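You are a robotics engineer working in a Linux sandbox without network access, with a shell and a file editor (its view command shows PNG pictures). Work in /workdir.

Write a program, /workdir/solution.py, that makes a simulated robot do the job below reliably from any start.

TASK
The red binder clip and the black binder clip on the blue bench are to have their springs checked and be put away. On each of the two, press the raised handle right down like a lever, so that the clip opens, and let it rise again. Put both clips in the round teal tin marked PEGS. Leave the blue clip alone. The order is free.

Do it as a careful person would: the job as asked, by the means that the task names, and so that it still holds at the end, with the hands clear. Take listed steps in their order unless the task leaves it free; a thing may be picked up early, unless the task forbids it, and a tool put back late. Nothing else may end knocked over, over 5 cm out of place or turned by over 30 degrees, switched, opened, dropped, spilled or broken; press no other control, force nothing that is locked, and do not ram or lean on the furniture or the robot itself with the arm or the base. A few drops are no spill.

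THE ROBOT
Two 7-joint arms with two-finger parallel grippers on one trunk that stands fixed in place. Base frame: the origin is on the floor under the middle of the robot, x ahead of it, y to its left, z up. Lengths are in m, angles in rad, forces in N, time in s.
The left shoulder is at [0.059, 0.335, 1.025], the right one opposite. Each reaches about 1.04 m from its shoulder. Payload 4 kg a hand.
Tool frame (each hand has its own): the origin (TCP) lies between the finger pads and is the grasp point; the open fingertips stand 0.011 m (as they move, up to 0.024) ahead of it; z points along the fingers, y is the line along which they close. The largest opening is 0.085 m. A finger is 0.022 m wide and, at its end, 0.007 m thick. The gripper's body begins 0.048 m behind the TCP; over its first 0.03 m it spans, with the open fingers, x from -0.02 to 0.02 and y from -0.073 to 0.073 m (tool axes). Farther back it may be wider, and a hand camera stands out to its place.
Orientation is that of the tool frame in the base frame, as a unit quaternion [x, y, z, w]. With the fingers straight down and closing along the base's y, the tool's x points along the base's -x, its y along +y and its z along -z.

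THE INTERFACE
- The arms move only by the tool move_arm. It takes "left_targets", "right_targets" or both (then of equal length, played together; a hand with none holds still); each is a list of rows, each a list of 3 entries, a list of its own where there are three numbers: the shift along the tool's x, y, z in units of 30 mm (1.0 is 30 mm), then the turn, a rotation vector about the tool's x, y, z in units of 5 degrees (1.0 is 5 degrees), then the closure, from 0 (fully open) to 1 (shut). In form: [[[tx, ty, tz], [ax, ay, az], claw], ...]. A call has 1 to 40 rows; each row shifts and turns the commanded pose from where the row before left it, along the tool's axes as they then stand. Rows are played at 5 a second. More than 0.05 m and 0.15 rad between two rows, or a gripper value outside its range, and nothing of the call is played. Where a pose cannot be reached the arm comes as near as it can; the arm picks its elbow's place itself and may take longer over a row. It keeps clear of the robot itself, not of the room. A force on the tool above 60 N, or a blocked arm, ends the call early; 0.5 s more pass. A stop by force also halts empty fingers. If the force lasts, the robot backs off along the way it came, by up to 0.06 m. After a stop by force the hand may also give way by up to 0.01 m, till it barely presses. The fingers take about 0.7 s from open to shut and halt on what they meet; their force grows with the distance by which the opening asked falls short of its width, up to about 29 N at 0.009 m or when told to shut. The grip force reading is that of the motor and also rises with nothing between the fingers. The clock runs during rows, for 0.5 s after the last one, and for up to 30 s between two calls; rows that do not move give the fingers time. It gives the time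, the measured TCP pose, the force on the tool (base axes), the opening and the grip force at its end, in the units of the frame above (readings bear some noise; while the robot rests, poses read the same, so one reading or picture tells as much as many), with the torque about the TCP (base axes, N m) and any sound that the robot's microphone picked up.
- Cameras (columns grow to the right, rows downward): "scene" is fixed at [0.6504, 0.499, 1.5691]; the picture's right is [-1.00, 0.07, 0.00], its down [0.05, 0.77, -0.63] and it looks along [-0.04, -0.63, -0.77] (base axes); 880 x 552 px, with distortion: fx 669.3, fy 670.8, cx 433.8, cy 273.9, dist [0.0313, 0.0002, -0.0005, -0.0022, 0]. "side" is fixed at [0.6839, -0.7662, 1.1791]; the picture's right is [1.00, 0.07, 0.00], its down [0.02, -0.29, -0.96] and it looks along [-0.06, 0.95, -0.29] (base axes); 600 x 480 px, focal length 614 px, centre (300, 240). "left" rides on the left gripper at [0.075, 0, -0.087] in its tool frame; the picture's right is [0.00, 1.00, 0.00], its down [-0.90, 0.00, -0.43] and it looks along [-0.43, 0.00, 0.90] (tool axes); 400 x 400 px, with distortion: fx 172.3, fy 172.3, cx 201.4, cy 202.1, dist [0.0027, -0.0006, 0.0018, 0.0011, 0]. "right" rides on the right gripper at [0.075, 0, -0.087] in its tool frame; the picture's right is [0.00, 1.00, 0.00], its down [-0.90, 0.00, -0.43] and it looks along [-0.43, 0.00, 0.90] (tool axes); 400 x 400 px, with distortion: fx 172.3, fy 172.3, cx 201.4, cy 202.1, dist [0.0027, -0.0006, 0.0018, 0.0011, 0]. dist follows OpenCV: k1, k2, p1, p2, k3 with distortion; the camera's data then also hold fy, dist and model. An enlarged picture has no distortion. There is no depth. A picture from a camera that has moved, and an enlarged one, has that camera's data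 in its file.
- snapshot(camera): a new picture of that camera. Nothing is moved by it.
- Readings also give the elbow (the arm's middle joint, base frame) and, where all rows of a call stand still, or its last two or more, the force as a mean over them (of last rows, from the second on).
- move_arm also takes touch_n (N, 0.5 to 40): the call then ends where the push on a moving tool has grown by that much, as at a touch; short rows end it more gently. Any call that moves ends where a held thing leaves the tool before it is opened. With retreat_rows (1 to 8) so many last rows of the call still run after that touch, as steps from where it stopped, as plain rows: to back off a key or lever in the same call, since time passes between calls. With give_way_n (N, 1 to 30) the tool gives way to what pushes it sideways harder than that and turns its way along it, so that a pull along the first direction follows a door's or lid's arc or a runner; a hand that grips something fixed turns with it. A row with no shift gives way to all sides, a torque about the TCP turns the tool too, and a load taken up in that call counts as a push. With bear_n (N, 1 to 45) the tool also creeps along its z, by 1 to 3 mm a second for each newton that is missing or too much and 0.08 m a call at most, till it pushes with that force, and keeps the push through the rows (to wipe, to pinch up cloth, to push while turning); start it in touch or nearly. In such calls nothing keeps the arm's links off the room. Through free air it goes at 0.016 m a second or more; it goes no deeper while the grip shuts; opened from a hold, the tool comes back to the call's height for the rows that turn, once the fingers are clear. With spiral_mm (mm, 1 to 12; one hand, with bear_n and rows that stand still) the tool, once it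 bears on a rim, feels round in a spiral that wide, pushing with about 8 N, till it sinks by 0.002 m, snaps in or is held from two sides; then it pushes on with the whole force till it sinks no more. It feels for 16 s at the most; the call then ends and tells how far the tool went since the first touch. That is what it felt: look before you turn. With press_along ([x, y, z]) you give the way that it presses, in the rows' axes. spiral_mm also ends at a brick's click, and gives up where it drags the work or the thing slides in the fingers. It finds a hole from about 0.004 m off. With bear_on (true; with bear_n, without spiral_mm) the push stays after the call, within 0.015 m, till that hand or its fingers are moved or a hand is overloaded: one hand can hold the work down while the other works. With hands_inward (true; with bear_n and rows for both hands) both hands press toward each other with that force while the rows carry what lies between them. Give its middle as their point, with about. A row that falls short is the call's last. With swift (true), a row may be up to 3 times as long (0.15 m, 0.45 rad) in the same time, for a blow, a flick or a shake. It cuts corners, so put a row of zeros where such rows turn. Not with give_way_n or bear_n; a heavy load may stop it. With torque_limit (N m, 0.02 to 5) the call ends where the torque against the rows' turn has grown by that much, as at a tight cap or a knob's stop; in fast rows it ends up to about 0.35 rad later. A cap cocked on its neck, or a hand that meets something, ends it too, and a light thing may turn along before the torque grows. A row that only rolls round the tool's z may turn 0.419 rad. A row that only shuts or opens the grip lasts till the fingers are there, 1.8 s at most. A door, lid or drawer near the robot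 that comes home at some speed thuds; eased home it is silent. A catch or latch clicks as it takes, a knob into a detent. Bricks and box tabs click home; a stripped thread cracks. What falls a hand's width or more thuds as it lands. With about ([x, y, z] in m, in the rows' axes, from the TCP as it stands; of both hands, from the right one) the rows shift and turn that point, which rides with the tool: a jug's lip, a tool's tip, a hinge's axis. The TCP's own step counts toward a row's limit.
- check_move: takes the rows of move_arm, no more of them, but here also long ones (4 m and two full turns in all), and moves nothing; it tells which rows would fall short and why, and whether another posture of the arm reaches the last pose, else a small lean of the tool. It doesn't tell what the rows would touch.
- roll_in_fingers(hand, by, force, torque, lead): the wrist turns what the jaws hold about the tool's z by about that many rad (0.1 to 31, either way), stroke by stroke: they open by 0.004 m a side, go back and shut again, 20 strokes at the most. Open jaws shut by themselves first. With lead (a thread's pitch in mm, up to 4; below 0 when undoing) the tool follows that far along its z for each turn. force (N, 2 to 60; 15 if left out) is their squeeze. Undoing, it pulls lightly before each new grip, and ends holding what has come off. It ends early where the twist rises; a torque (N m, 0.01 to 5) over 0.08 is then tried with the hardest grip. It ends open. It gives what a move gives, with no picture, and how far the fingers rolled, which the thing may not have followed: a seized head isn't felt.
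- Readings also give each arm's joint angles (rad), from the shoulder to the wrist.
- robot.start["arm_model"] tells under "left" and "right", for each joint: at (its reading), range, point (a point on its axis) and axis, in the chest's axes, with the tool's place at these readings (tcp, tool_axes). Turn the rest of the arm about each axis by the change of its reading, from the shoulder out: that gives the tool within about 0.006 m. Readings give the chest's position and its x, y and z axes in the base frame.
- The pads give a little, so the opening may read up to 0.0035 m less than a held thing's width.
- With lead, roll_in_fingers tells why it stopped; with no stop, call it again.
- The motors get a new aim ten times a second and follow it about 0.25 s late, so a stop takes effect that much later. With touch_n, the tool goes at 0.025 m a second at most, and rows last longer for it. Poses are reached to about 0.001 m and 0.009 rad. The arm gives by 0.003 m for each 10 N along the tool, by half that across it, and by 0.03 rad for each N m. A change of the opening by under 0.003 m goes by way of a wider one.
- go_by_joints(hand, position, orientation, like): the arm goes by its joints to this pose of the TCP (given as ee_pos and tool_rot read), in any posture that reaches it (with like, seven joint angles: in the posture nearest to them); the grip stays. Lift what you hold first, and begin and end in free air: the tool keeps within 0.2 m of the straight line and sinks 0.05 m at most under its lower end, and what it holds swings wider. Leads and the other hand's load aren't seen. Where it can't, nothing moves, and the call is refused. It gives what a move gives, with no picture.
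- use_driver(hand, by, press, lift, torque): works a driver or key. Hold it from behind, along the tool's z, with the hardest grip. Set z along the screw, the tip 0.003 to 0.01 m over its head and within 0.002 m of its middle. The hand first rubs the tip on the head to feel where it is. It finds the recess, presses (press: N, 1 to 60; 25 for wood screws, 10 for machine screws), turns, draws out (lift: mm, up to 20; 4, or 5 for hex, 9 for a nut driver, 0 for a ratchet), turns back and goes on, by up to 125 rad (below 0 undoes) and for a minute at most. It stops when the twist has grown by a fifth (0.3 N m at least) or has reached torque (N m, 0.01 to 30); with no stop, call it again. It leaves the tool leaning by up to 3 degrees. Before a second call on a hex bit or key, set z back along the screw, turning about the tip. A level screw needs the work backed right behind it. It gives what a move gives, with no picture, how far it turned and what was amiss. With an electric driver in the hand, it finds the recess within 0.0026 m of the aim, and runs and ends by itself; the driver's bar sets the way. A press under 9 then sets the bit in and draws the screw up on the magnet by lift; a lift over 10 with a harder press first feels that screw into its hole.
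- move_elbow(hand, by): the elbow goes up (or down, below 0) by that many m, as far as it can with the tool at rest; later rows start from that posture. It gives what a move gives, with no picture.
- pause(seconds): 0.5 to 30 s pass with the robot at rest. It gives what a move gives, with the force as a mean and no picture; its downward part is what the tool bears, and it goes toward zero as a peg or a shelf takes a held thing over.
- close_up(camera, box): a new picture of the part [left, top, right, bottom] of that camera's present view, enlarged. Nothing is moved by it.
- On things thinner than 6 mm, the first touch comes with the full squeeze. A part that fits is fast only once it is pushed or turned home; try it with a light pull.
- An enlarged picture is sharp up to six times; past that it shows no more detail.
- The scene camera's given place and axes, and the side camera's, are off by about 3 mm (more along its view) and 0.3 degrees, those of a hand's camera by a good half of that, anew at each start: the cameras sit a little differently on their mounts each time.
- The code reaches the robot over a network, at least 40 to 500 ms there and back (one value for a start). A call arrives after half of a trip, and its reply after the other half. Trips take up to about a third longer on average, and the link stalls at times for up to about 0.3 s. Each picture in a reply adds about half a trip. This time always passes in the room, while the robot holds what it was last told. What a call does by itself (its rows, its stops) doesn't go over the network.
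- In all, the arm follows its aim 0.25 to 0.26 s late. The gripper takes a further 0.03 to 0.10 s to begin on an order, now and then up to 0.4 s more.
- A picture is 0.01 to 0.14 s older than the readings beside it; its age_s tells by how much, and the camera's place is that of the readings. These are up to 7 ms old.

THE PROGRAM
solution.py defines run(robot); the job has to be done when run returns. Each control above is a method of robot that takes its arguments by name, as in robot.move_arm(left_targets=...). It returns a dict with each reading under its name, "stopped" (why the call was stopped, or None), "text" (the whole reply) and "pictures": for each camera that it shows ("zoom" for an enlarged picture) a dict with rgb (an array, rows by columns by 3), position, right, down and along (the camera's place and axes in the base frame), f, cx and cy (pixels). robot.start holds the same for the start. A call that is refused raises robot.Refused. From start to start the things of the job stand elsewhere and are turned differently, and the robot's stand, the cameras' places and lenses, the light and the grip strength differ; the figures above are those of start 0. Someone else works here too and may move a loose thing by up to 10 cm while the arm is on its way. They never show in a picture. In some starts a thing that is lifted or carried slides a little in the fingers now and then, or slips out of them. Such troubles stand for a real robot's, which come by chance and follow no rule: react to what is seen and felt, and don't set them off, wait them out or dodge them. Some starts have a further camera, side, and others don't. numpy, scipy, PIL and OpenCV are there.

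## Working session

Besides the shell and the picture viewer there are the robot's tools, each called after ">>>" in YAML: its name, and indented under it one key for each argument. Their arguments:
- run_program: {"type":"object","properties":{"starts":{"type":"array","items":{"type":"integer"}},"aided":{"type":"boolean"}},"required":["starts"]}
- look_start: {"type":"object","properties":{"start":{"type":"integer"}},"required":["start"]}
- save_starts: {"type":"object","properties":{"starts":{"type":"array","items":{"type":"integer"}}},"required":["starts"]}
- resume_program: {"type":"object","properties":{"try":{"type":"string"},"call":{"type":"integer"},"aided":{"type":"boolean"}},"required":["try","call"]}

Start 0 reads:
time: 0.0
left_ee_pos: [0.4234, 0.1794, 1.0791]
left_tool_rot: [0.0, 1.0, 0.0, 0.0]
left_wrist_force: [0.0, 0.2, 0.4]
left_ft_torque: [-0.01, -0.05, 0.0]
left_gripper_width: 0.0851
left_grasp_force: 0.1
left_joint angles: [-0.187, 0.278, -0.766, 1.51, 0.194, 1.433, 2.553]
left_elbow: [0.1659, 0.3567, 1.4301]
right_ee_pos: [0.4171, -0.1941, 1.1084]
right_tool_rot: [0.0, 1.0, 0.001, 0.001]
right_wrist_force: [0.3, -0.5, 0.1]
right_ft_torque: [0.01, 0.0, -0.02]
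right_gripper_width: 0.085
right_grasp_force: 0.0
right_joint angles: [-0.408, 0.304, -1.052, 1.456, 0.262, 1.532, 2.508]
right_elbow: [0.1634, -0.3873, 1.4263]
chest position: [-0.0001, 0.0002, 1.0248]
chest axes: [[1.0, 0.0, 0.0], [0.0, 1.0, 0.0], [0.0, 0.0, 1.0]]
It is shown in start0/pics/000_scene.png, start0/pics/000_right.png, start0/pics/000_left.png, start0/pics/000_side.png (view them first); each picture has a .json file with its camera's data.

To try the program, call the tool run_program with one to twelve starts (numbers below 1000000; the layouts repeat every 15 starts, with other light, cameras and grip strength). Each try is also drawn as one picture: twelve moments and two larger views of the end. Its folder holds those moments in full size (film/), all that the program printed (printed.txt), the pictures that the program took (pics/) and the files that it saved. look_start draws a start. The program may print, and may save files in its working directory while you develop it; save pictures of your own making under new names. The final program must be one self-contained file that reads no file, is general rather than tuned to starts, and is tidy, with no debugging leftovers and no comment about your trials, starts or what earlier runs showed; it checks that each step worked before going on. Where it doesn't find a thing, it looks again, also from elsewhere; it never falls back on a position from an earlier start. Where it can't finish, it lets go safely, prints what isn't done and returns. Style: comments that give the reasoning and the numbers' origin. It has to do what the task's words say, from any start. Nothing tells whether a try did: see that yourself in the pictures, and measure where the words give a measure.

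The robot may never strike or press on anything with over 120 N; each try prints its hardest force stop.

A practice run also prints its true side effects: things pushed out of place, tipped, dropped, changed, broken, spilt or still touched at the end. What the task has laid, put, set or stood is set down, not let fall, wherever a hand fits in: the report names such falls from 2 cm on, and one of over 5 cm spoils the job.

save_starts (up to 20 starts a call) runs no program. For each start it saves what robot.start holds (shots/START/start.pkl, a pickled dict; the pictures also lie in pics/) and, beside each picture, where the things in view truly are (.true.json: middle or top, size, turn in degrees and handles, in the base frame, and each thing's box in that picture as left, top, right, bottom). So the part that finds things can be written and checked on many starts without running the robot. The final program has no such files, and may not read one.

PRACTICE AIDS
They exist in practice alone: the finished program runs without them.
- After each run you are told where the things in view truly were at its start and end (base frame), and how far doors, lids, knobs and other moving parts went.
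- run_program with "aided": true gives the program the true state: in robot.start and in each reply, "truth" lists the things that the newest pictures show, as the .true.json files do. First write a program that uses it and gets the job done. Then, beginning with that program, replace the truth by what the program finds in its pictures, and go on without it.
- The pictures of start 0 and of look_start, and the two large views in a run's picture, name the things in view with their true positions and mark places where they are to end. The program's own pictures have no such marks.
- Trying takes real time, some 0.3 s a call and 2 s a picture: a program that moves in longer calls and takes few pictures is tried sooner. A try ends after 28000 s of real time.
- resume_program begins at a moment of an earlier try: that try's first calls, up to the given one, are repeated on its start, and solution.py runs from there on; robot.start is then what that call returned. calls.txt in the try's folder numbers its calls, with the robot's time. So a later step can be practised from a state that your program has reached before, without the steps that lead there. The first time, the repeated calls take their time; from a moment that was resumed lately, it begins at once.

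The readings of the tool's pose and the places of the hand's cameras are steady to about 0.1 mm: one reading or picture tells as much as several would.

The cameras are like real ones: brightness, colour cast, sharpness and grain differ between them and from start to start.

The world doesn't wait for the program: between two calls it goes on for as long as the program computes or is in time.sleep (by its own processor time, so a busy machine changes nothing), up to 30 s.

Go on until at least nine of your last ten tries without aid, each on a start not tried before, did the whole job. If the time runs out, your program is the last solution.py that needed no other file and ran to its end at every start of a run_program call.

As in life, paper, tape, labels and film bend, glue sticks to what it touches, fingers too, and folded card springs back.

```bash
cd /workdir; ls -laR . | head -50; cat start0/pics/*.json
```

```text
.:
total 16
drwxr-xr-x  4 agent agent 4096 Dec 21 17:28 .
drwxr-xr-x 22 root  root  4096 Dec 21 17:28 ..
drwxr-xr-x  2 agent agent 4096 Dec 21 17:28 pics
drwxr-xr-x  3 agent agent 4096 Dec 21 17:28 start0

./pics:
total 8
drwxr-xr-x 2 agent agent 4096 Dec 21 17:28 .
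drwxr-xr-x 4 agent agent 4096 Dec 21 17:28 ..

./start0:
total 12
drwxr-xr-x 3 agent agent 4096 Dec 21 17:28 .
drwxr-xr-x 4 agent agent 4096 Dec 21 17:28 ..
drwxr-xr-x 2 agent agent 4096 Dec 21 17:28 pics

./start0/pics:
total 1512
drwxr-xr-x 2 agent agent   4096 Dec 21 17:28 .
drwxr-xr-x 3 agent agent   4096 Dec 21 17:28 ..
-rw-r--r-- 1 agent agent    275 Jan  1  1970 000_left.json
-rw-r--r-- 1 agent agent 223162 Jan  1  1970 000_left.png
-rw-r--r-- 1 agent agent    270 Jan  1  1970 000_right.json
-rw-r--r-- 1 agent agent 209559 Jan  1  1970 000_right.png
-rw-r--r-- 1 agent agent    275 Jan  1  1970 000_scene.json
-rw-r--r-- 1 agent agent 675797 Jan  1  1970 000_scene.png
-rw-r--r-- 1 agent agent    198 Jan  1  1970 000_side.json
-rw-r--r-- 1 agent agent 408892 Jan  1  1970 000_side.png
{"position": [0.3477, 0.1788, 1.1662], "right": [0.0005, 1.0, -0.0002], "down": [0.9033, -0.0003, 0.4289], "along": [0.4289, -0.0004, -0.9033], "f": 172.3, "cx": 201.4, "cy": 202.1, "fy": 172.3, "dist": [0.0027, -0.0006, 0.0018, 0.0011, 0], "model": "radial", "age_s": 0.042}{"position": [0.3422, -0.1941, 1.1953], "right": [0.001, 1.0, 0.0004], "down": [0.9027, -0.0011, 0.4303], "along": [0.4303, 0.0, -0.9027], "f": 172.3, "cx": 201.4, "cy": 202.1, "fy": 172.3, "dist": [0.0027, -0.0006, 0.0018, 0.0011, 0], "model": "radial", "age_s": 0.038}{"position": [0.6504, 0.499, 1.5691], "right": [-0.9975, 0.0707, 0.0], "down": [0.0548, 0.7722, -0.633], "along": [-0.0448, -0.6314, -0.7742], "f": 669.3, "cx": 433.8, "cy": 273.9, "fy": 670.8, "dist": [0.0313, 0.0002, -0.0005, -0.0022, 0], "model": "radial", "age_s": 0.034}{"position": [0.6839, -0.7662, 1.1791], "right": [0.9977, 0.0677, 0.0], "down": [0.0199, -0.2936, -0.9557], "along": [-0.0647, 0.9535, -0.2943], "f": 614.4, "cx": 300.0, "cy": 240.0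, "age_s": 0.039}
```

View /workdir/start0/pics/000_scene.png

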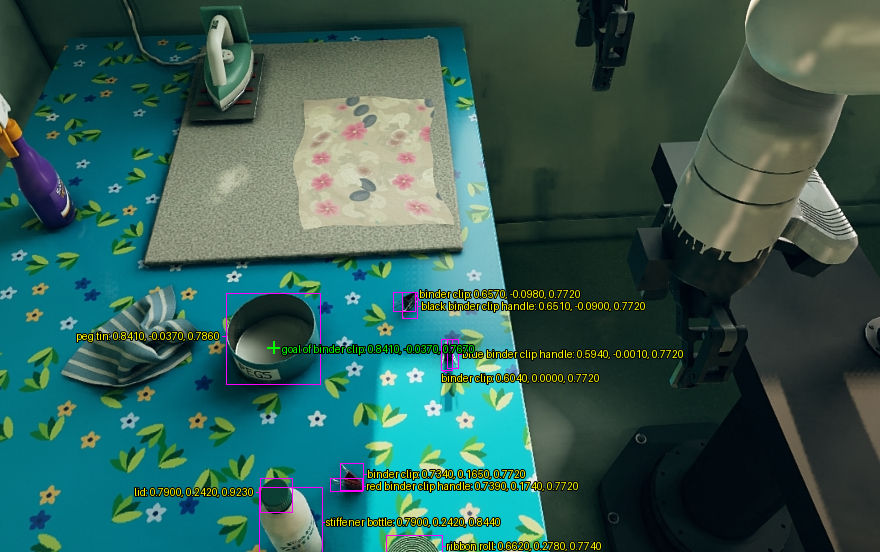

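View /workdir/start0/pics/000_right.png

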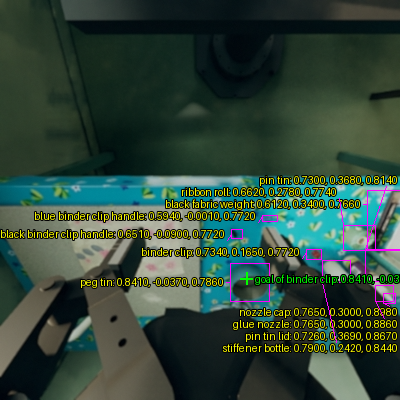

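View /workdir/start0/pics/000_left.png

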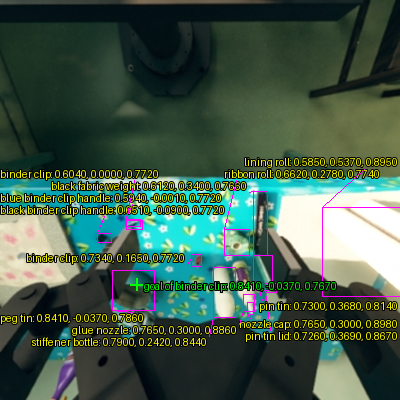

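View /workdir/start0/pics/000_side.png

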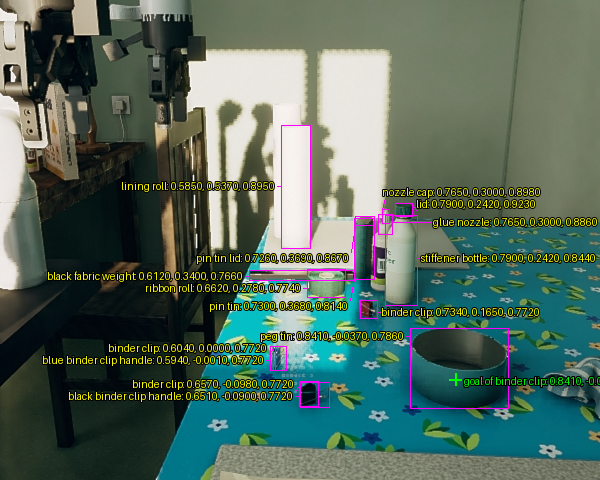

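>>> save_starts:
  starts: [0,1,2,3,4,5,6,7,8,9,10,11,12,13,14]

```text
shots/0: start.pkl, pics/000_scene.true.json, pics/000_right.true.json, pics/000_left.true.json, pics/000_side.true.json
shots/1: start.pkl, pics/000_scene.true.json, pics/000_right.true.json, pics/000_left.true.json, pics/000_side.true.json
shots/2: start.pkl, pics/000_scene.true.json, pics/000_right.true.json, pics/000_left.true.json, pics/000_side.true.json
shots/3: start.pkl, pics/000_scene.true.json, pics/000_right.true.json, pics/000_left.true.json, pics/000_side.true.json
shots/4: start.pkl, pics/000_scene.true.json, pics/000_right.true.json, pics/000_left.true.json, pics/000_side.true.json
shots/5: start.pkl, pics/000_scene.true.json, pics/000_right.true.json, pics/000_left.true.json, pics/000_side.true.json
shots/6: start.pkl, pics/000_scene.true.json, pics/000_right.true.json, pics/000_left.true.json, pics/000_side.true.json
shots/7: start.pkl, pics/000_scene.true.json, pics/000_right.true.json, pics/000_left.true.json, pics/000_side.true.json
shots/8: start.pkl, pics/000_scene.true.json, pics/000_right.true.json, pics/000_left.true.json, pics/000_side.true.json
shots/9: start.pkl, pics/000_scene.true.json, pics/000_right.true.json, pics/000_left.true.json, pics/000_side.true.json
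shots/10: start.pkl, pics/000_scene.true.json, pics/000_right.true.json, pics/000_left.true.json, pics/000_side.true.json
shots/11: start.pkl, pics/000_scene.true.json, pics/000_right.true.json, pics/000_left.true.json, pics/000_side.true.json
shots/12: start.pkl, pics/000_scene.true.json, pics/000_right.true.json, pics/000_left.true.json, pics/000_side.true.json
shots/13: start.pkl, pics/000_scene.true.json, pics/000_right.true.json, pics/000_left.true.json, pics/000_side.true.json
shots/14: start.pkl, pics/000_scene.true.json, pics/000_right.true.json, pics/000_left.true.json, pics/000_side.true.json
```

```bash
cd /workdir; ls shots/0 shots/0/pics; cat shots/0/pics/000_scene.true.json; echo; python3 -c "
import pickle
s=pickle.load(open('shots/0/start.pkl','rb'))
for k,v in s.items():
    if k=='pictures':
        for c,p in v.items(): print(c,{a:(b if a!='rgb' else b.shape) for a,b in p.items()})
    else: print(k,repr(v))
"; nproc; free -g; python3 -V; pip list 2>/dev/null
```

```text
shots/0:
pics
start.pkl

shots/0/pics:
000_left.json
000_left.png
000_left.true.json
000_right.json
000_right.png
000_right.true.json
000_scene.json
000_scene.png
000_scene.true.json
000_side.json
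000_side.png
000_side.true.json
{"time_s": 0.0, "things": [{"name": "red binder clip handle", "centre": [0.739, 0.174, 0.772], "moves": "turns", "axis": [0.0, 0.0, -1.0], "pivot": [0.74, 0.172, 0.772], "now": -0.0, "shut_open": [0.0, 32.0], "box": [330, 478, 362, 491]}, {"name": "black binder clip handle", "centre": [0.651, -0.09, 0.772], "moves": "turns", "axis": [0.0, 0.0, -1.0], "pivot": [0.652, -0.09, 0.772], "now": -0.0, "shut_open": [0.0, 32.0], "box": [402, 292, 417, 318]}, {"name": "binder clip", "centre": [0.734, 0.165, 0.772], "size": [0.041, 0.019, 0.025], "yaw": 149.0, "tilt": 0, "foot_top_z": [0.76, 0.785], "box": [340, 463, 363, 490]}, {"name": "peg tin", "centre": [0.841, -0.037, 0.786], "size": [0.12, 0.12, 0.052], "yaw": 158.0, "tilt": 0, "foot_top_z": [0.76, 0.812], "box": [226, 293, 320, 384]}, {"name": "binder clip", "centre": [0.657, -0.098, 0.772], "size": [0.041, 0.019, 0.025], "yaw": -141.0, "tilt": 0, "foot_top_z": [0.76, 0.785], "box": [393, 292, 415, 311]}, {"name": "blue binder clip handle", "centre": [0.594, -0.001, 0.772], "moves": "turns", "axis": [0.0, 0.0, -1.0], "pivot": [0.595, 0.0, 0.772], "now": -0.0, "shut_open": [0.0, 32.0], "box": [447, 339, 458, 368]}, {"name": "black fabric weight", "centre": [0.612, 0.34, 0.766], "size": [0.022, 0.2, 0.012], "yaw": -85.0, "tilt": 0, "foot_top_z": [0.76, 0.772]}, {"name": "ribbon roll", "centre": [0.662, 0.278, 0.774], "size": [0.063, 0.066, 0.029], "yaw": -90.0, "tilt": 0, "foot_top_z": [0.76, 0.789], "box": [386, 535, 442, 553]}, {"name": "binder clip", "centre": [0.604, 0.0, 0.772], "size": [0.041, 0.019, 0.025], "yaw": -90.0, "tilt": 0, "foot_top_z": [0.76, 0.785], "box": [441, 339, 452, 370]}, {"name": "lid", "centre": [0.79, 0.242, 0.923], "size": [0.028, 0.028, 0.016], "yaw": -115.0, "tilt":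 0, "foot_top_z": [0.915, 0.931], "box": [260, 478, 292, 512]}, {"name": "nozzle cap", "centre": [0.765, 0.3, 0.898], "size": [0.013, 0.013, 0.024], "yaw": -112.0, "tilt": 0, "foot_top_z": [0.886, 0.91]}, {"name": "glue nozzle", "centre": [0.765, 0.3, 0.886], "size": [0.024, 0.025, 0.037], "yaw": -112.0, "tilt": 0, "foot_top_z": [0.867, 0.904]}, {"name": "pin tin lid", "centre": [0.726, 0.369, 0.867], "handles": [[0.717, 0.371, 0.861]], "moves": "turns", "axis": [0.26, 0.97, 0.0], "pivot": [0.742, 0.365, 0.869], "now": -0.0, "shut_open": [0.0, 120.0]}, {"name": "lining roll", "centre": [0.585, 0.537, 0.895], "size": [0.06, 0.06, 0.26], "yaw": 50.0, "tilt": 0, "foot_top_z": [0.765, 1.025]}, {"name": "stiffener bottle", "centre": [0.79, 0.242, 0.844], "size": [0.048, 0.048, 0.168], "yaw": -115.0, "tilt": 0, "foot_top_z": [0.76, 0.928], "box": [259, 487, 322, 554]}, {"name": "pin tin", "centre": [0.73, 0.368, 0.814], "size": [0.052, 0.024, 0.108], "yaw": -105.0, "tilt": 0, "foot_top_z": [0.76, 0.868]}]}
stopped None
text 'time: 0.0\nleft_ee_pos: [0.4234, 0.1794, 1.0791]\nleft_tool_rot: [0.0, 1.0, 0.0, 0.0]\nleft_wrist_force: [0.0, 0.2, 0.4]\nleft_ft_torque: [-0.01, -0.05, 0.0]\nleft_gripper_width: 0.0851\nleft_grasp_force: 0.1\nleft_joint angles: [-0.187, 0.278, -0.766, 1.51, 0.194, 1.433, 2.553]\nleft_elbow: [0.1659, 0.3567, 1.4301]\nright_ee_pos: [0.4171, -0.1941, 1.1084]\nright_tool_rot: [0.0, 1.0, 0.001, 0.001]\nright_wrist_force: [0.3, -0.5, 0.1]\nright_ft_torque: [0.01, 0.0, -0.02]\nright_gripper_width: 0.085\nright_grasp_force: 0.0\nright_joint angles: [-0.408, 0.304, -1.052, 1.456, 0.262, 1.532, 2.508]\nright_elbow: [0.1634, -0.3873, 1.4263]\nchest position: [-0.0001, 0.0002, 1.0248]\nchest axes: [[1.0, 0.0, 0.0], [0.0, 1.0, 0.0], [0.0, 0.0, 1.0]]'
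time 0.0
left_ee_pos [0.4234, 0.1794, 1.0791]
left_tool_rot [0.0, 1.0, 0.0, 0.0]
left_wrist_force [0.0, 0.2, 0.4]
left_ft_torque [-0.01, -0.05, 0.0]
left_gripper_width 0.0851
left_grasp_force 0.1
left_joint angles [-0.187, 0.278, -0.766, 1.51, 0.194, 1.433, 2.553]
left_elbow [0.1659, 0.3567, 1.4301]
right_ee_pos [0.4171, -0.1941, 1.1084]
right_tool_rot [0.0, 1.0, 0.001, 0.001]
right_wrist_force [0.3, -0.5, 0.1]
right_ft_torque [0.01, 0.0, -0.02]
right_gripper_width 0.085
right_grasp_force 0.0
right_joint angles [-0.408, 0.304, -1.052, 1.456, 0.262, 1.532, 2.508]
right_elbow [0.1634, -0.3873, 1.4263]
chest position [-0.0001, 0.0002, 1.0248]
chest axes [[1.0, 0.0, 0.0], [0.0, 1.0, 0.0], [0.0, 0.0, 1.0]]
scene {'position': array([0.6504, 0.499 , 1.5691]), 'right': array([-0.9975,  0.0707,  0.    ]), 'down': array([ 0.0548,  0.7722, -0.633 ]), 'along': array([-0.0448, -0.6314, -0.7742]), 'f': 669.3, 'cx': 433.8, 'cy': 273.9, 'fy': 670.8, 'dist': array([ 0.0313,  0.0002, -0.0005, -0.0022,  0.    ]), 'model': 'radial', 'age_s': 0.034, 'rgb': (552, 880, 3)}
right {'position': array([ 0.3422, -0.1941,  1.1953]), 'right': array([1.e-03, 1.e+00, 4.e-04]), 'down': array([ 0.9027, -0.0011,  0.4303]), 'along': array([ 0.4303,  0.    , -0.9027]), 'f': 172.3, 'cx': 201.4, 'cy': 202.1, 'fy': 172.3, 'dist': array([ 0.0027, -0.0006,  0.0018,  0.0011,  0.    ]), 'model': 'radial', 'age_s': 0.038, 'rgb': (400, 400, 3)}
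left {'position': array([0.3477, 0.1788, 1.1662]), 'right': array([ 5.e-04,  1.e+00, -2.e-04]), 'down': array([ 9.033e-01, -3.000e-04,  4.289e-01]), 'along': array([ 4.289e-01, -4.000e-04, -9.033e-01]), 'f': 172.3, 'cx': 201.4, 'cy': 202.1, 'fy': 172.3, 'dist': array([ 0.0027, -0.0006,  0.0018,  0.0011,  0.    ]), 'model': 'radial', 'age_s': 0.042, 'rgb': (400, 400, 3)}
side {'position': array([ 0.6839, -0.7662,  1.1791]), 'right': array([0.9977, 0.0677, 0.    ]), 'down': array([ 0.0199, -0.2936, -0.9557]), 'along': array([-0.0647,  0.9535, -0.2943]), 'f': 614.4, 'cx': 300.0, 'cy': 240.0, 'age_s': 0.039, 'rgb': (480, 600, 3)}
arm_model {'left': {'at': [-0.1864, 0.27768, -0.76707, 1.50936, 0.19338, 1.43257, 2.55359], 'range': [[-3.05433, 3.05433], [-2.19911, 2.19911], [-3.05433, 3.05433], [0.03491, 2.53073], [-3.05433, 3.05433], [-2.04204, 2.04204], [-3.05433, 3.05433]], 'point': [[0.06, 0.33, -0.1284], [0.059, 0.3353, 0.0], [0.1145, 0.3522, 0.2023], [0.1679, 0.3576, 0.4058], [0.3363, 0.2378, 0.3783], [0.4235, 0.1794, 0.3637], [0.4234, 0.1793, 0.1962]], 'axis': [[0.0, 0.0, -1.0], [-0.1853, 0.9827, 0.0], [0.2694, 0.0508, 0.9617], [0.5224, 0.8312, -0.1903], [0.824, -0.5495, -0.1379], [0.5548, 0.832, 0.0], [-0.0001, 0.0, -1.0]], 'slides': [False, False, False, False, False, False, False], 'tcp': [0.4234, 0.1793, 0.0542], 'tool_axes': [[-1.0, 0.0001, 0.0001], [0.0001, 1.0, 0.0], [-0.0001, 0.0, -1.0]]}, 'right': {'at': [-0.40893, 0.30334, -1.05243, 1.4556, 0.26267, 1.5317, 2.50804], 'range': [[-3.05433, 3.05433], [-2.19911, 2.19911], [-3.05433, 3.05433], [0.03491, 2.53073], [-3.05433, 3.05433], [-2.04204, 2.04204], [-3.05433, 3.05433]], 'point': [[0.06, -0.33, -0.1284], [0.0579, -0.3349, 0.0], [0.113, -0.3658, 0.2008], [0.1671, -0.3858, 0.4032], [0.3314, -0.2575, 0.3971], [0.4166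, -0.1947, 0.3931], [0.4167, -0.1944, 0.2256]], 'axis': [[0.0, 0.0, 1.0], [0.3976, 0.9175, 0.0], [-0.2741, 0.1188, -0.9543], [-0.5636, 0.7842, 0.2595], [-0.8056, -0.5913, 0.0374], [-0.5917, 0.8061, 0.0001], [-0.0013, -0.001, 1.0]], 'slides': [False, False, False, False, False, False, False], 'tcp': [0.4169, -0.1943, 0.0836], 'tool_axes': [[-1.0, 0.0004, -0.0013], [0.0004, 1.0, 0.001], [0.0013, 0.001, -1.0]]}}
2
               total        used        free      shared  buff/cache   available
Mem:               3           0           3           0           0           3
Swap:              0           0           0
Python 3.13.15
```

```bash
cd /workdir; cat > show.py <<'E'
import pickle,json,numpy as np,cv2,glob
ims=[]
for i in range(15):
    s=pickle.load(open(f'shots/{i}/start.pkl','rb'))
    th={}
    L=[]
    for f in glob.glob(f'shots/{i}/pics/*.true.json'):
        for t in json.load(open(f))['things']:
            th[(t['name'],tuple(t['centre']))]=t
    print('---',i,list(s['pictures']),s['left_ee_pos'],s['right_ee_pos'],s['pictures']['scene']['position'],s['pictures']['scene']['along'],s['pictures']['scene']['f'],s['pictures']['scene']['rgb'].shape,s['pictures']['left']['f'],s['chest position'])
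    for k,t in sorted(th.items()):
        if 'clip' in k[0] or 'peg tin' in k[0]:
            print('   ',t['name'],t['centre'],t.get('size',''),t.get('yaw',''),t.get('tilt',''),t.get('pivot',''),t.get('axis',''),t.get('shut_open',''),t.get('foot_top_z',''))
    print('    others:',[(t['name'],t['centre'][:2],t.get('foot_top_z',[0,0])[1]) for k,t in sorted(th.items()) if not('clip' in k[0] or 'peg tin' in k[0])])
    ims.append(cv2.resize(s['pictures']['scene']['rgb'][:,:,::-1],(880,552)))
for k in range(4):
    g=(ims+[ims[0]*0])[k*4:k*4+4]
    cv2.imwrite(f'pics/ov{k}.png',np.vstack([np.hstack(g[:2]),np.hstack(g[2:])]))
E
python3 show.py; python3 -c "import cv2,scipy,numpy;print(cv2.__version__,scipy.__version__,numpy.__version__)"; python3 -c "import torch"; python3 -c "import sklearn"; python3 -c "import matplotlib"; which gcc g++ cc
```

```text
--- 0 ['scene', 'right', 'left', 'side'] [0.4234, 0.1794, 1.0791] [0.4171, -0.1941, 1.1084] [0.6504 0.499  1.5691] [-0.0448 -0.6314 -0.7742] 669.3 (552, 880, 3) 172.3 [-0.0001, 0.0002, 1.0248]
    binder clip [0.604, 0.0, 0.772] [0.041, 0.019, 0.025] -90.0 0    [0.76, 0.785]
    binder clip [0.657, -0.098, 0.772] [0.041, 0.019, 0.025] -141.0 0    [0.76, 0.785]
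    binder clip [0.734, 0.165, 0.772] [0.041, 0.019, 0.025] 149.0 0    [0.76, 0.785]
    black binder clip handle [0.651, -0.09, 0.772]    [0.652, -0.09, 0.772] [0.0, 0.0, -1.0] [0.0, 32.0] 
    blue binder clip handle [0.594, -0.001, 0.772]    [0.595, 0.0, 0.772] [0.0, 0.0, -1.0] [0.0, 32.0] 
    peg tin [0.841, -0.037, 0.786] [0.12, 0.12, 0.052] 158.0 0    [0.76, 0.812]
    red binder clip handle [0.739, 0.174, 0.772]    [0.74, 0.172, 0.772] [0.0, 0.0, -1.0] [0.0, 32.0] 
    others: [('black fabric weight', [0.612, 0.34], 0.772), ('glue nozzle', [0.765, 0.3], 0.904), ('lid', [0.79, 0.242], 0.931), ('lining roll', [0.585, 0.537], 1.025), ('nozzle cap', [0.765, 0.3], 0.91), ('pin tin', [0.73, 0.368], 0.868), ('pin tin lid', [0.726, 0.369], 0), ('ribbon roll', [0.662, 0.278], 0.789), ('stiffener bottle', [0.79, 0.242], 0.928)]
--- 1 ['scene', 'right', 'left', 'side'] [0.4258, 0.1736, 1.0666] [0.4186, -0.1905, 1.1056] [ 1.2363 -0.0145  1.545 ] [-0.6462 -0.0185 -0.763 ] 538.9 (552, 880, 3) 172.3 [-0.0, 0.0, 1.0247]
    binder clip [0.604, -0.05, 0.772] [0.041, 0.019, 0.025] -90.0 0    [0.76, 0.785]
    binder clip [0.643, 0.125, 0.772] [0.041, 0.019, 0.025] 100.0 0    [0.76, 0.785]
    binder clip [0.662, -0.195, 0.772] [0.041, 0.019, 0.025] 43.0 0    [0.76, 0.785]
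    black binder clip handle [0.67, -0.202, 0.772]    [0.669, -0.202, 0.772] [0.0, 0.0, -1.0] [0.0, 32.0] 
    blue binder clip handle [0.594, -0.051, 0.772]    [0.595, -0.05, 0.772] [0.0, 0.0, -1.0] [0.0, 32.0] 
    peg tin [0.914, 0.055, 0.786] [0.12, 0.12, 0.052] -164.0 0    [0.76, 0.812]
    red binder clip handle [0.653, 0.127, 0.772]    [0.652, 0.126, 0.772] [0.0, 0.0, -1.0] [0.0, 32.0] 
    others: [('black fabric weight', [0.612, 0.29], 0.772), ('glue nozzle', [0.765, 0.25], 0.904), ('lid', [0.79, 0.192], 0.931), ('lining roll', [0.562, 0.553], 1.065), ('lining roll', [0.585, 0.487], 1.025), ('nozzle cap', [0.765, 0.25], 0.91), ('pin tin', [0.73, 0.318], 0.868), ('pin tin lid', [0.726, 0.319], 0), ('ribbon roll', [0.662, 0.228], 0.789)]
--- 2 ['scene', 'right', 'left', 'side'] [0.4384, 0.1384, 1.0591] [0.422, -0.1833, 1.0937] [1.0665 0.1861 1.5487] [-0.5655 -0.2164 -0.7958] 557.2 (552, 880, 3) 172.3 [0.0001, 0.0, 1.0247]
    binder clip [0.604, -0.001, 0.772] [0.041, 0.019, 0.025] -90.0 0    [0.76, 0.785]
    binder clip [0.779, -0.074, 0.772] [0.041, 0.019, 0.025] 116.0 0    [0.76, 0.785]
    binder clip [0.834, 0.127, 0.772] [0.041, 0.019, 0.025] -24.0 0    [0.76, 0.785]
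    black binder clip handle [0.788, -0.069, 0.772]    [0.788, -0.07, 0.772] [0.0, 0.0, -1.0] [0.0, 32.0] 
    blue binder clip handle [0.594, -0.001, 0.772]    [0.595, 0.0, 0.772] [0.0, 0.0, -1.0] [0.0, 32.0] 
    peg tin [0.652, -0.109, 0.786] [0.12, 0.12, 0.052] 91.0 0    [0.76, 0.812]
    red binder clip handle [0.83, 0.117, 0.772]    [0.83, 0.118, 0.772] [0.0, 0.0, -1.0] [0.0, 32.0] 
    others: [('black fabric weight', [0.612, 0.34], 0.772), ('glue nozzle', [0.765, 0.3], 0.904), ('lid', [0.79, 0.242], 0.931), ('nozzle cap', [0.765, 0.3], 0.91), ('pin tin', [0.73, 0.368], 0.868), ('pin tin lid', [0.726, 0.369], 0), ('ribbon roll', [0.662, 0.278], 0.789), ('spare glue bottle', [0.765, 0.3], 0.877), ('stiffener bottle', [0.79, 0.242], 0.928)]
--- 3 ['scene', 'right', 'left', 'side'] [0.4921, 0.2306, 1.0645] [0.4445, -0.1174, 1.0393] [ 1.3656 -0.7567  1.5082] [-0.5529  0.6698 -0.4956] 732.8 (552, 880, 3) 172.3 [-0.0, -0.0001, 1.025]
    binder clip [0.654, -0.001, 0.772] [0.041, 0.019, 0.025] -90.0 0    [0.76, 0.785]
    binder clip [0.768, 0.21, 0.772] [0.041, 0.019, 0.025] -102.0 0    [0.76, 0.785]
    binder clip [0.774, -0.089, 0.772] [0.041, 0.019, 0.025] -138.0 0    [0.76, 0.785]
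    black binder clip handle [0.766, -0.081, 0.772]    [0.767, -0.081, 0.772] [0.0, 0.0, -1.0] [0.0, 32.0] 
    blue binder clip handle [0.644, -0.001, 0.772]    [0.645, 0.0, 0.772] [0.0, 0.0, -1.0] [0.0, 32.0] 
    peg tin [0.982, 0.103, 0.786] [0.12, 0.12, 0.052] -77.0 0    [0.76, 0.812]
    red binder clip handle [0.758, 0.211, 0.772]    [0.759, 0.212, 0.772] [0.0, 0.0, -1.0] [0.0, 32.0] 
    others: [('black fabric weight', [0.662, 0.34], 0.772), ('glue nozzle', [0.815, 0.3], 0.904), ('lid', [0.84, 0.242], 0.931), ('lining roll', [0.635, 0.537], 1.025), ('nozzle cap', [0.815, 0.3], 0.91), ('pin tin', [0.78, 0.368], 0.868), ('pin tin lid', [0.776, 0.369], 0), ('ribbon roll', [0.712, 0.278], 0.789), ('spare glue bottle', [0.815, 0.3], 0.877)]
--- 4 ['scene', 'right', 'left', 'side'] [0.4463, 0.1111, 1.0852] [0.4768, -0.2607, 1.0569] [1.2091 0.1129 1.4552] [-0.6935 -0.1646 -0.7014] 646.1 (552, 880, 3) 172.3 [-0.0001, 0.0001, 1.0249]
    binder clip [0.604, -0.051, 0.772] [0.041, 0.019, 0.025] -90.0 0    [0.76, 0.785]
    binder clip [0.659, -0.153, 0.772] [0.041, 0.019, 0.025] 115.0 0    [0.76, 0.785]
    binder clip [0.705, 0.01, 0.772] [0.041, 0.019, 0.025] 12.0 0    [0.76, 0.785]
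    black binder clip handle [0.668, -0.148, 0.772]    [0.668, -0.149, 0.772] [0.0, 0.0, -1.0] [0.0, 32.0] 
    blue binder clip handle [0.594, -0.051, 0.772]    [0.595, -0.05, 0.772] [0.0, 0.0, -1.0] [0.0, 32.0] 
    peg tin [0.848, -0.016, 0.786] [0.12, 0.12, 0.052] 171.0 0    [0.76, 0.812]
    red binder clip handle [0.708, 0.0, 0.772]    [0.707, 0.001, 0.772] [0.0, 0.0, -1.0] [0.0, 32.0] 
    others: [('black fabric weight', [0.612, 0.29], 0.772), ('floral fabric piece', [0.711, -0.474], 0), ('glue nozzle', [0.765, 0.25], 0.904), ('lid', [0.79, 0.192], 0.931), ('nozzle cap', [0.765, 0.25], 0.91), ('pin tin lid', [0.726, 0.319], 0), ('ribbon roll', [0.662, 0.228], 0.789), ('spare glue bottle', [0.765, 0.25], 0.877), ('stiffener bottle', [0.79, 0.192], 0.928)]
--- 5 ['scene', 'right', 'left', 'side'] [0.4118, 0.2043, 1.1031] [0.4193, -0.189, 1.0777] [ 0.9409 -0.4727  1.5525] [-0.4037  0.511  -0.7589] 527.7 (552, 880, 3) 172.3 [0.0001, 0.0001, 1.0248]
    binder clip [0.654, -0.001, 0.772] [0.041, 0.019, 0.025] -90.0 0    [0.76, 0.785]
    binder clip [0.711, 0.084, 0.772] [0.041, 0.019, 0.025] -162.0 0    [0.76, 0.785]
    binder clip [0.725, -0.035, 0.772] [0.041, 0.019, 0.025] -106.0 0    [0.76, 0.785]
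    black binder clip handle [0.715, -0.032, 0.772]    [0.716, -0.032, 0.772] [0.0, 0.0, -1.0] [0.0, 32.0] 
    blue binder clip handle [0.644, -0.001, 0.772]    [0.645, 0.0, 0.772] [0.0, 0.0, -1.0] [0.0, 32.0] 
    peg tin [0.856, -0.074, 0.786] [0.12, 0.12, 0.052] 149.0 0    [0.76, 0.812]
    red binder clip handle [0.707, 0.093, 0.772]    [0.708, 0.093, 0.772] [0.0, 0.0, -1.0] [0.0, 32.0] 
    others: [('black fabric weight', [0.662, 0.34], 0.772)]
--- 6 ['scene', 'right', 'left', 'side'] [0.43, 0.1631, 1.0641] [0.427, -0.17, 1.0715] [0.7602 0.6513 1.3515] [-0.1808 -0.8068 -0.5625] 720.4 (552, 880, 3) 172.3 [-0.0001, 0.0001, 1.025]
    binder clip [0.654, 0.0, 0.772] [0.041, 0.019, 0.025] -90.0 0    [0.76, 0.785]
    binder clip [0.737, -0.138, 0.772] [0.041, 0.019, 0.025] -104.0 0    [0.76, 0.785]
    binder clip [0.804, 0.148, 0.772] [0.041, 0.019, 0.025] 67.0 0    [0.76, 0.785]
    black binder clip handle [0.727, -0.136, 0.772]    [0.728, -0.136, 0.772] [0.0, 0.0, -1.0] [0.0, 32.0] 
    blue binder clip handle [0.644, -0.001, 0.772]    [0.645, 0.0, 0.772] [0.0, 0.0, -1.0] [0.0, 32.0] 
    peg tin [0.827, -0.02, 0.786] [0.12, 0.12, 0.052] 59.0 0    [0.76, 0.812]
    red binder clip handle [0.814, 0.144, 0.772]    [0.813, 0.144, 0.772] [0.0, 0.0, -1.0] [0.0, 32.0] 
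    others: [('black fabric weight', [0.662, 0.34], 0.772), ('glue nozzle', [0.815, 0.3], 0.904), ('lid', [0.84, 0.242], 0.931), ('nozzle cap', [0.815, 0.3], 0.91), ('pin tin lid', [0.776, 0.369], 0), ('ribbon roll', [0.712, 0.278], 0.789)]
--- 7 ['scene', 'right', 'left', 'side'] [0.3997, 0.2274, 1.1175] [0.4494, -0.0973, 1.0913] [ 1.1382 -0.0911  1.464 ] [-0.6959  0.249  -0.6735] 619.6 (552, 880, 3) 172.3 [0.0, -0.0001, 1.0249]
    binder clip [0.604, 0.049, 0.772] [0.041, 0.019, 0.025] -90.0 0    [0.76, 0.785]
    binder clip [0.677, -0.045, 0.772] [0.041, 0.019, 0.025] -38.0 0    [0.76, 0.785]
    binder clip [0.778, 0.23, 0.772] [0.041, 0.019, 0.025] 155.0 0    [0.76, 0.785]
    black binder clip handle [0.671, -0.053, 0.772]    [0.671, -0.052, 0.772] [0.0, 0.0, -1.0] [0.0, 32.0] 
    blue binder clip handle [0.594, 0.049, 0.772]    [0.595, 0.05, 0.772] [0.0, 0.0, -1.0] [0.0, 32.0] 
    peg tin [0.723, 0.079, 0.786] [0.12, 0.12, 0.052] 103.0 0    [0.76, 0.812]
    red binder clip handle [0.782, 0.24, 0.772]    [0.782, 0.239, 0.772] [0.0, 0.0, -1.0] [0.0, 32.0] 
    others: [('black fabric weight', [0.612, 0.39], 0.772), ('lid', [0.79, 0.292], 0.931), ('nozzle cap', [0.765, 0.35], 0.91), ('ribbon roll', [0.662, 0.328], 0.789)]
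--- 8 ['scene', 'right', 'left', 'side'] [0.4364, 0.1441, 1.1241] [0.5051, -0.2006, 1.0331] [1.2834 0.149  1.4254] [-0.7659 -0.1882 -0.6148] 662.5 (552, 880, 3) 172.3 [-0.0, -0.0002, 1.0246]
    binder clip [0.654, -0.001, 0.772] [0.041, 0.019, 0.025] -90.0 0    [0.76, 0.785]
    binder clip [0.71, -0.125, 0.772] [0.041, 0.019, 0.025] 137.0 0    [0.76, 0.785]
    binder clip [0.714, 0.153, 0.772] [0.041, 0.019, 0.025] -35.0 0    [0.76, 0.785]
    black binder clip handle [0.717, -0.117, 0.772]    [0.717, -0.118, 0.772] [0.0, 0.0, -1.0] [0.0, 32.0] 
    blue binder clip handle [0.644, -0.001, 0.772]    [0.645, 0.0, 0.772] [0.0, 0.0, -1.0] [0.0, 32.0] 
    peg tin [0.848, -0.042, 0.786] [0.12, 0.12, 0.052] -101.0 0    [0.76, 0.812]
    red binder clip handle [0.708, 0.144, 0.772]    [0.708, 0.146, 0.772] [0.0, 0.0, -1.0] [0.0, 32.0] 
    others: [('floral fabric piece', [0.761, -0.424], 0)]
--- 9 ['scene', 'right', 'left', 'side'] [0.4036, 0.2201, 1.0864] [0.4227, -0.1811, 1.1325] [ 0.7433 -0.4894  1.5885] [-0.1606  0.6193 -0.7686] 685.9 (552, 880, 3) 172.3 [-0.0, -0.0001, 1.0249]
    binder clip [0.604, -0.001, 0.772] [0.041, 0.019, 0.025] -90.0 0    [0.76, 0.785]
    binder clip [0.75, -0.088, 0.772] [0.041, 0.019, 0.025] 121.0 0    [0.76, 0.785]
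    binder clip [0.835, 0.124, 0.772] [0.041, 0.019, 0.025] -112.0 0    [0.76, 0.785]
    black binder clip handle [0.759, -0.082, 0.772]    [0.758, -0.083, 0.772] [0.0, 0.0, -1.0] [0.0, 32.0] 
    blue binder clip handle [0.594, -0.001, 0.772]    [0.595, 0.0, 0.772] [0.0, 0.0, -1.0] [0.0, 32.0] 
    peg tin [0.871, -0.04, 0.786] [0.12, 0.12, 0.052] -173.0 0    [0.76, 0.812]
    red binder clip handle [0.825, 0.127, 0.772]    [0.826, 0.128, 0.772] [0.0, 0.0, -1.0] [0.0, 32.0] 
    others: [('black fabric weight', [0.612, 0.34], 0.772), ('glue nozzle', [0.765, 0.3], 0.904), ('lid', [0.79, 0.242], 0.931), ('lining roll', [0.562, 0.603], 1.065), ('lining roll', [0.585, 0.537], 1.025), ('nozzle cap', [0.765, 0.3], 0.91), ('pin tin lid', [0.726, 0.369], 0), ('ribbon roll', [0.662, 0.278], 0.789)]
--- 10 ['scene', 'right', 'left', 'side'] [0.4081, 0.212, 1.0988] [0.4258, -0.1732, 1.1196] [ 0.7519 -0.5494  1.558 ] [-0.1378  0.6893 -0.7113] 732.8 (552, 880, 3) 172.3 [0.0002, 0.0, 1.0247]
    binder clip [0.733, -0.096, 0.772] [0.041, 0.019, 0.025] 41.0 0    [0.76, 0.785]
    binder clip [0.779, 0.154, 0.772] [0.041, 0.019, 0.025] -151.0 0    [0.76, 0.785]
    black binder clip handle [0.74, -0.103, 0.772]    [0.738, -0.103, 0.772] [0.0, 0.0, -1.0] [0.0, 32.0] 
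    blue binder clip handle [0.644, -0.001, 0.772]    [0.645, 0.0, 0.772] [0.0, 0.0, -1.0] [0.0, 32.0] 
    peg tin [0.916, 0.096, 0.786] [0.12, 0.12, 0.052] 156.0 0    [0.76, 0.812]
    red binder clip handle [0.773, 0.163, 0.772]    [0.774, 0.162, 0.772] [0.0, 0.0, -1.0] [0.0, 32.0] 
    others: [('black fabric weight', [0.662, 0.34], 0.772), ('lining roll', [0.635, 0.537], 1.025), ('ribbon roll', [0.712, 0.278], 0.789)]
--- 11 ['scene', 'right', 'left', 'side'] [0.3997, 0.2277, 1.1051] [0.4473, -0.1072, 1.0338] [ 1.1631 -0.1418  1.4832] [-0.6532  0.2611 -0.7107] 549.7 (552, 880, 3) 172.3 [-0.0001, -0.0001, 1.0248]
    binder clip [0.654, 0.05, 0.772] [0.041, 0.019, 0.025] -90.0 0    [0.76, 0.785]
    binder clip [0.721, 0.249, 0.772] [0.041, 0.019, 0.025] -96.0 0    [0.76, 0.785]
    binder clip [0.724, -0.09, 0.772] [0.041, 0.019, 0.025] 87.0 0    [0.76, 0.785]
    black binder clip handle [0.734, -0.091, 0.772]    [0.733, -0.091, 0.772] [0.0, 0.0, -1.0] [0.0, 32.0] 
    blue binder clip handle [0.644, 0.049, 0.772]    [0.645, 0.05, 0.772] [0.0, 0.0, -1.0] [0.0, 32.0] 
    peg tin [0.815, 0.024, 0.786] [0.12, 0.12, 0.052] -78.0 0    [0.76, 0.812]
    red binder clip handle [0.711, 0.25, 0.772]    [0.712, 0.251, 0.772] [0.0, 0.0, -1.0] [0.0, 32.0] 
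    others: []
--- 12 ['scene', 'right', 'left', 'side'] [0.4307, 0.161, 1.0808] [0.3928, -0.2398, 1.1038] [1.172  0.4649 1.4551] [-0.5677 -0.5634 -0.6003] 641.9 (552, 880, 3) 172.3 [-0.0, -0.0001, 1.0247]
    binder clip [0.894, -0.158, 0.772] [0.041, 0.019, 0.025] 103.0 0    [0.76, 0.785]
    binder clip [0.898, 0.061, 0.772] [0.041, 0.019, 0.025] -174.0 0    [0.76, 0.785]
    black binder clip handle [0.904, -0.155, 0.772]    [0.903, -0.156, 0.772] [0.0, 0.0, -1.0] [0.0, 32.0] 
    peg tin [0.951, -0.045, 0.786] [0.12, 0.12, 0.052] -84.0 0    [0.76, 0.812]
    red binder clip handle [0.897, 0.071, 0.772]    [0.897, 0.07, 0.772] [0.0, 0.0, -1.0] [0.0, 32.0] 
    others: [('black fabric weight', [0.712, 0.29], 0.772)]
--- 13 ['scene', 'right', 'left', 'side'] [0.4493, 0.0986, 1.1196] [0.4833, -0.2486, 1.0781] [1.1752 0.3134 1.4078] [-0.6617 -0.4877 -0.5695] 732.8 (552, 880, 3) 172.3 [0.0, 0.0001, 1.0247]
    binder clip [0.604, -0.051, 0.772] [0.041, 0.019, 0.025] -90.0 0    [0.76, 0.785]
    binder clip [0.681, -0.021, 0.772] [0.041, 0.019, 0.025] 54.0 0    [0.76, 0.785]
    binder clip [0.704, -0.195, 0.772] [0.041, 0.019, 0.025] -112.0 0    [0.76, 0.785]
    black binder clip handle [0.694, -0.192, 0.772]    [0.695, -0.191, 0.772] [0.0, 0.0, -1.0] [0.0, 32.0] 
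    blue binder clip handle [0.594, -0.051, 0.772]    [0.595, -0.05, 0.772] [0.0, 0.0, -1.0] [0.0, 32.0] 
    peg tin [0.85, -0.138, 0.786] [0.12, 0.12, 0.052] 96.0 0    [0.76, 0.812]
    red binder clip handle [0.689, -0.027, 0.772]    [0.688, -0.027, 0.772] [0.0, 0.0, -1.0] [0.0, 32.0] 
    others: [('black fabric weight', [0.612, 0.29], 0.772), ('floral fabric piece', [0.711, -0.474], 0), ('glue nozzle', [0.765, 0.25], 0.904), ('lid', [0.79, 0.192], 0.931), ('nozzle cap', [0.765, 0.25], 0.91), ('pin tin lid', [0.726, 0.319], 0), ('ribbon roll', [0.662, 0.228], 0.789)]
--- 14 ['scene', 'right', 'left', 'side'] [0.4317, 0.1578, 1.0747] [0.4232, -0.1798, 1.0903] [0.7293 0.535  1.5665] [-0.0688 -0.7022 -0.7086] 732.8 (552, 880, 3) 172.3 [-0.0, 0.0, 1.025]
    binder clip [0.704, -0.051, 0.772] [0.041, 0.019, 0.025] -90.0 0    [0.76, 0.785]
    binder clip [0.755, 0.009, 0.772] [0.041, 0.019, 0.025] -5.0 0    [0.76, 0.785]
    binder clip [0.765, -0.1, 0.772] [0.041, 0.019, 0.025] -89.0 0    [0.76, 0.785]
    black binder clip handle [0.755, -0.101, 0.772]    [0.756, -0.1, 0.772] [0.0, 0.0, -1.0] [0.0, 32.0] 
    blue binder clip handle [0.694, -0.051, 0.772]    [0.695, -0.05, 0.772] [0.0, 0.0, -1.0] [0.0, 32.0] 
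    peg tin [0.954, -0.029, 0.786] [0.12, 0.12, 0.052] 83.0 0    [0.76, 0.812]
    red binder clip handle [0.754, -0.001, 0.772]    [0.754, 0.0, 0.772] [0.0, 0.0, -1.0] [0.0, 32.0] 
    others: [('black fabric weight', [0.712, 0.29], 0.772)]
4.12.0 1.16.1 2.3.5Traceback (most recent call last):
  File "<string>", line 1, in <module>
    import torch
ModuleNotFoundError: No module named 'torch'
Traceback (most recent call last):
  File "<string>", line 1, in <module>
    import sklearn
ModuleNotFoundError: No module named 'sklearn'
Traceback (most recent call last):
  File "<string>", line 1, in <module>
    import matplotlib
ModuleNotFoundError: No module named 'matplotlib'
which: no gcc in (/usr/local/sbin:/usr/local/bin:/usr/sbin:/usr/bin:/sbin:/bin)
which: no g++ in (/usr/local/sbin:/usr/local/bin:/usr/sbin:/usr/bin:/sbin:/bin)
which: no cc in (/usr/local/sbin:/usr/local/bin:/usr/sbin:/usr/bin:/sbin:/bin)
```

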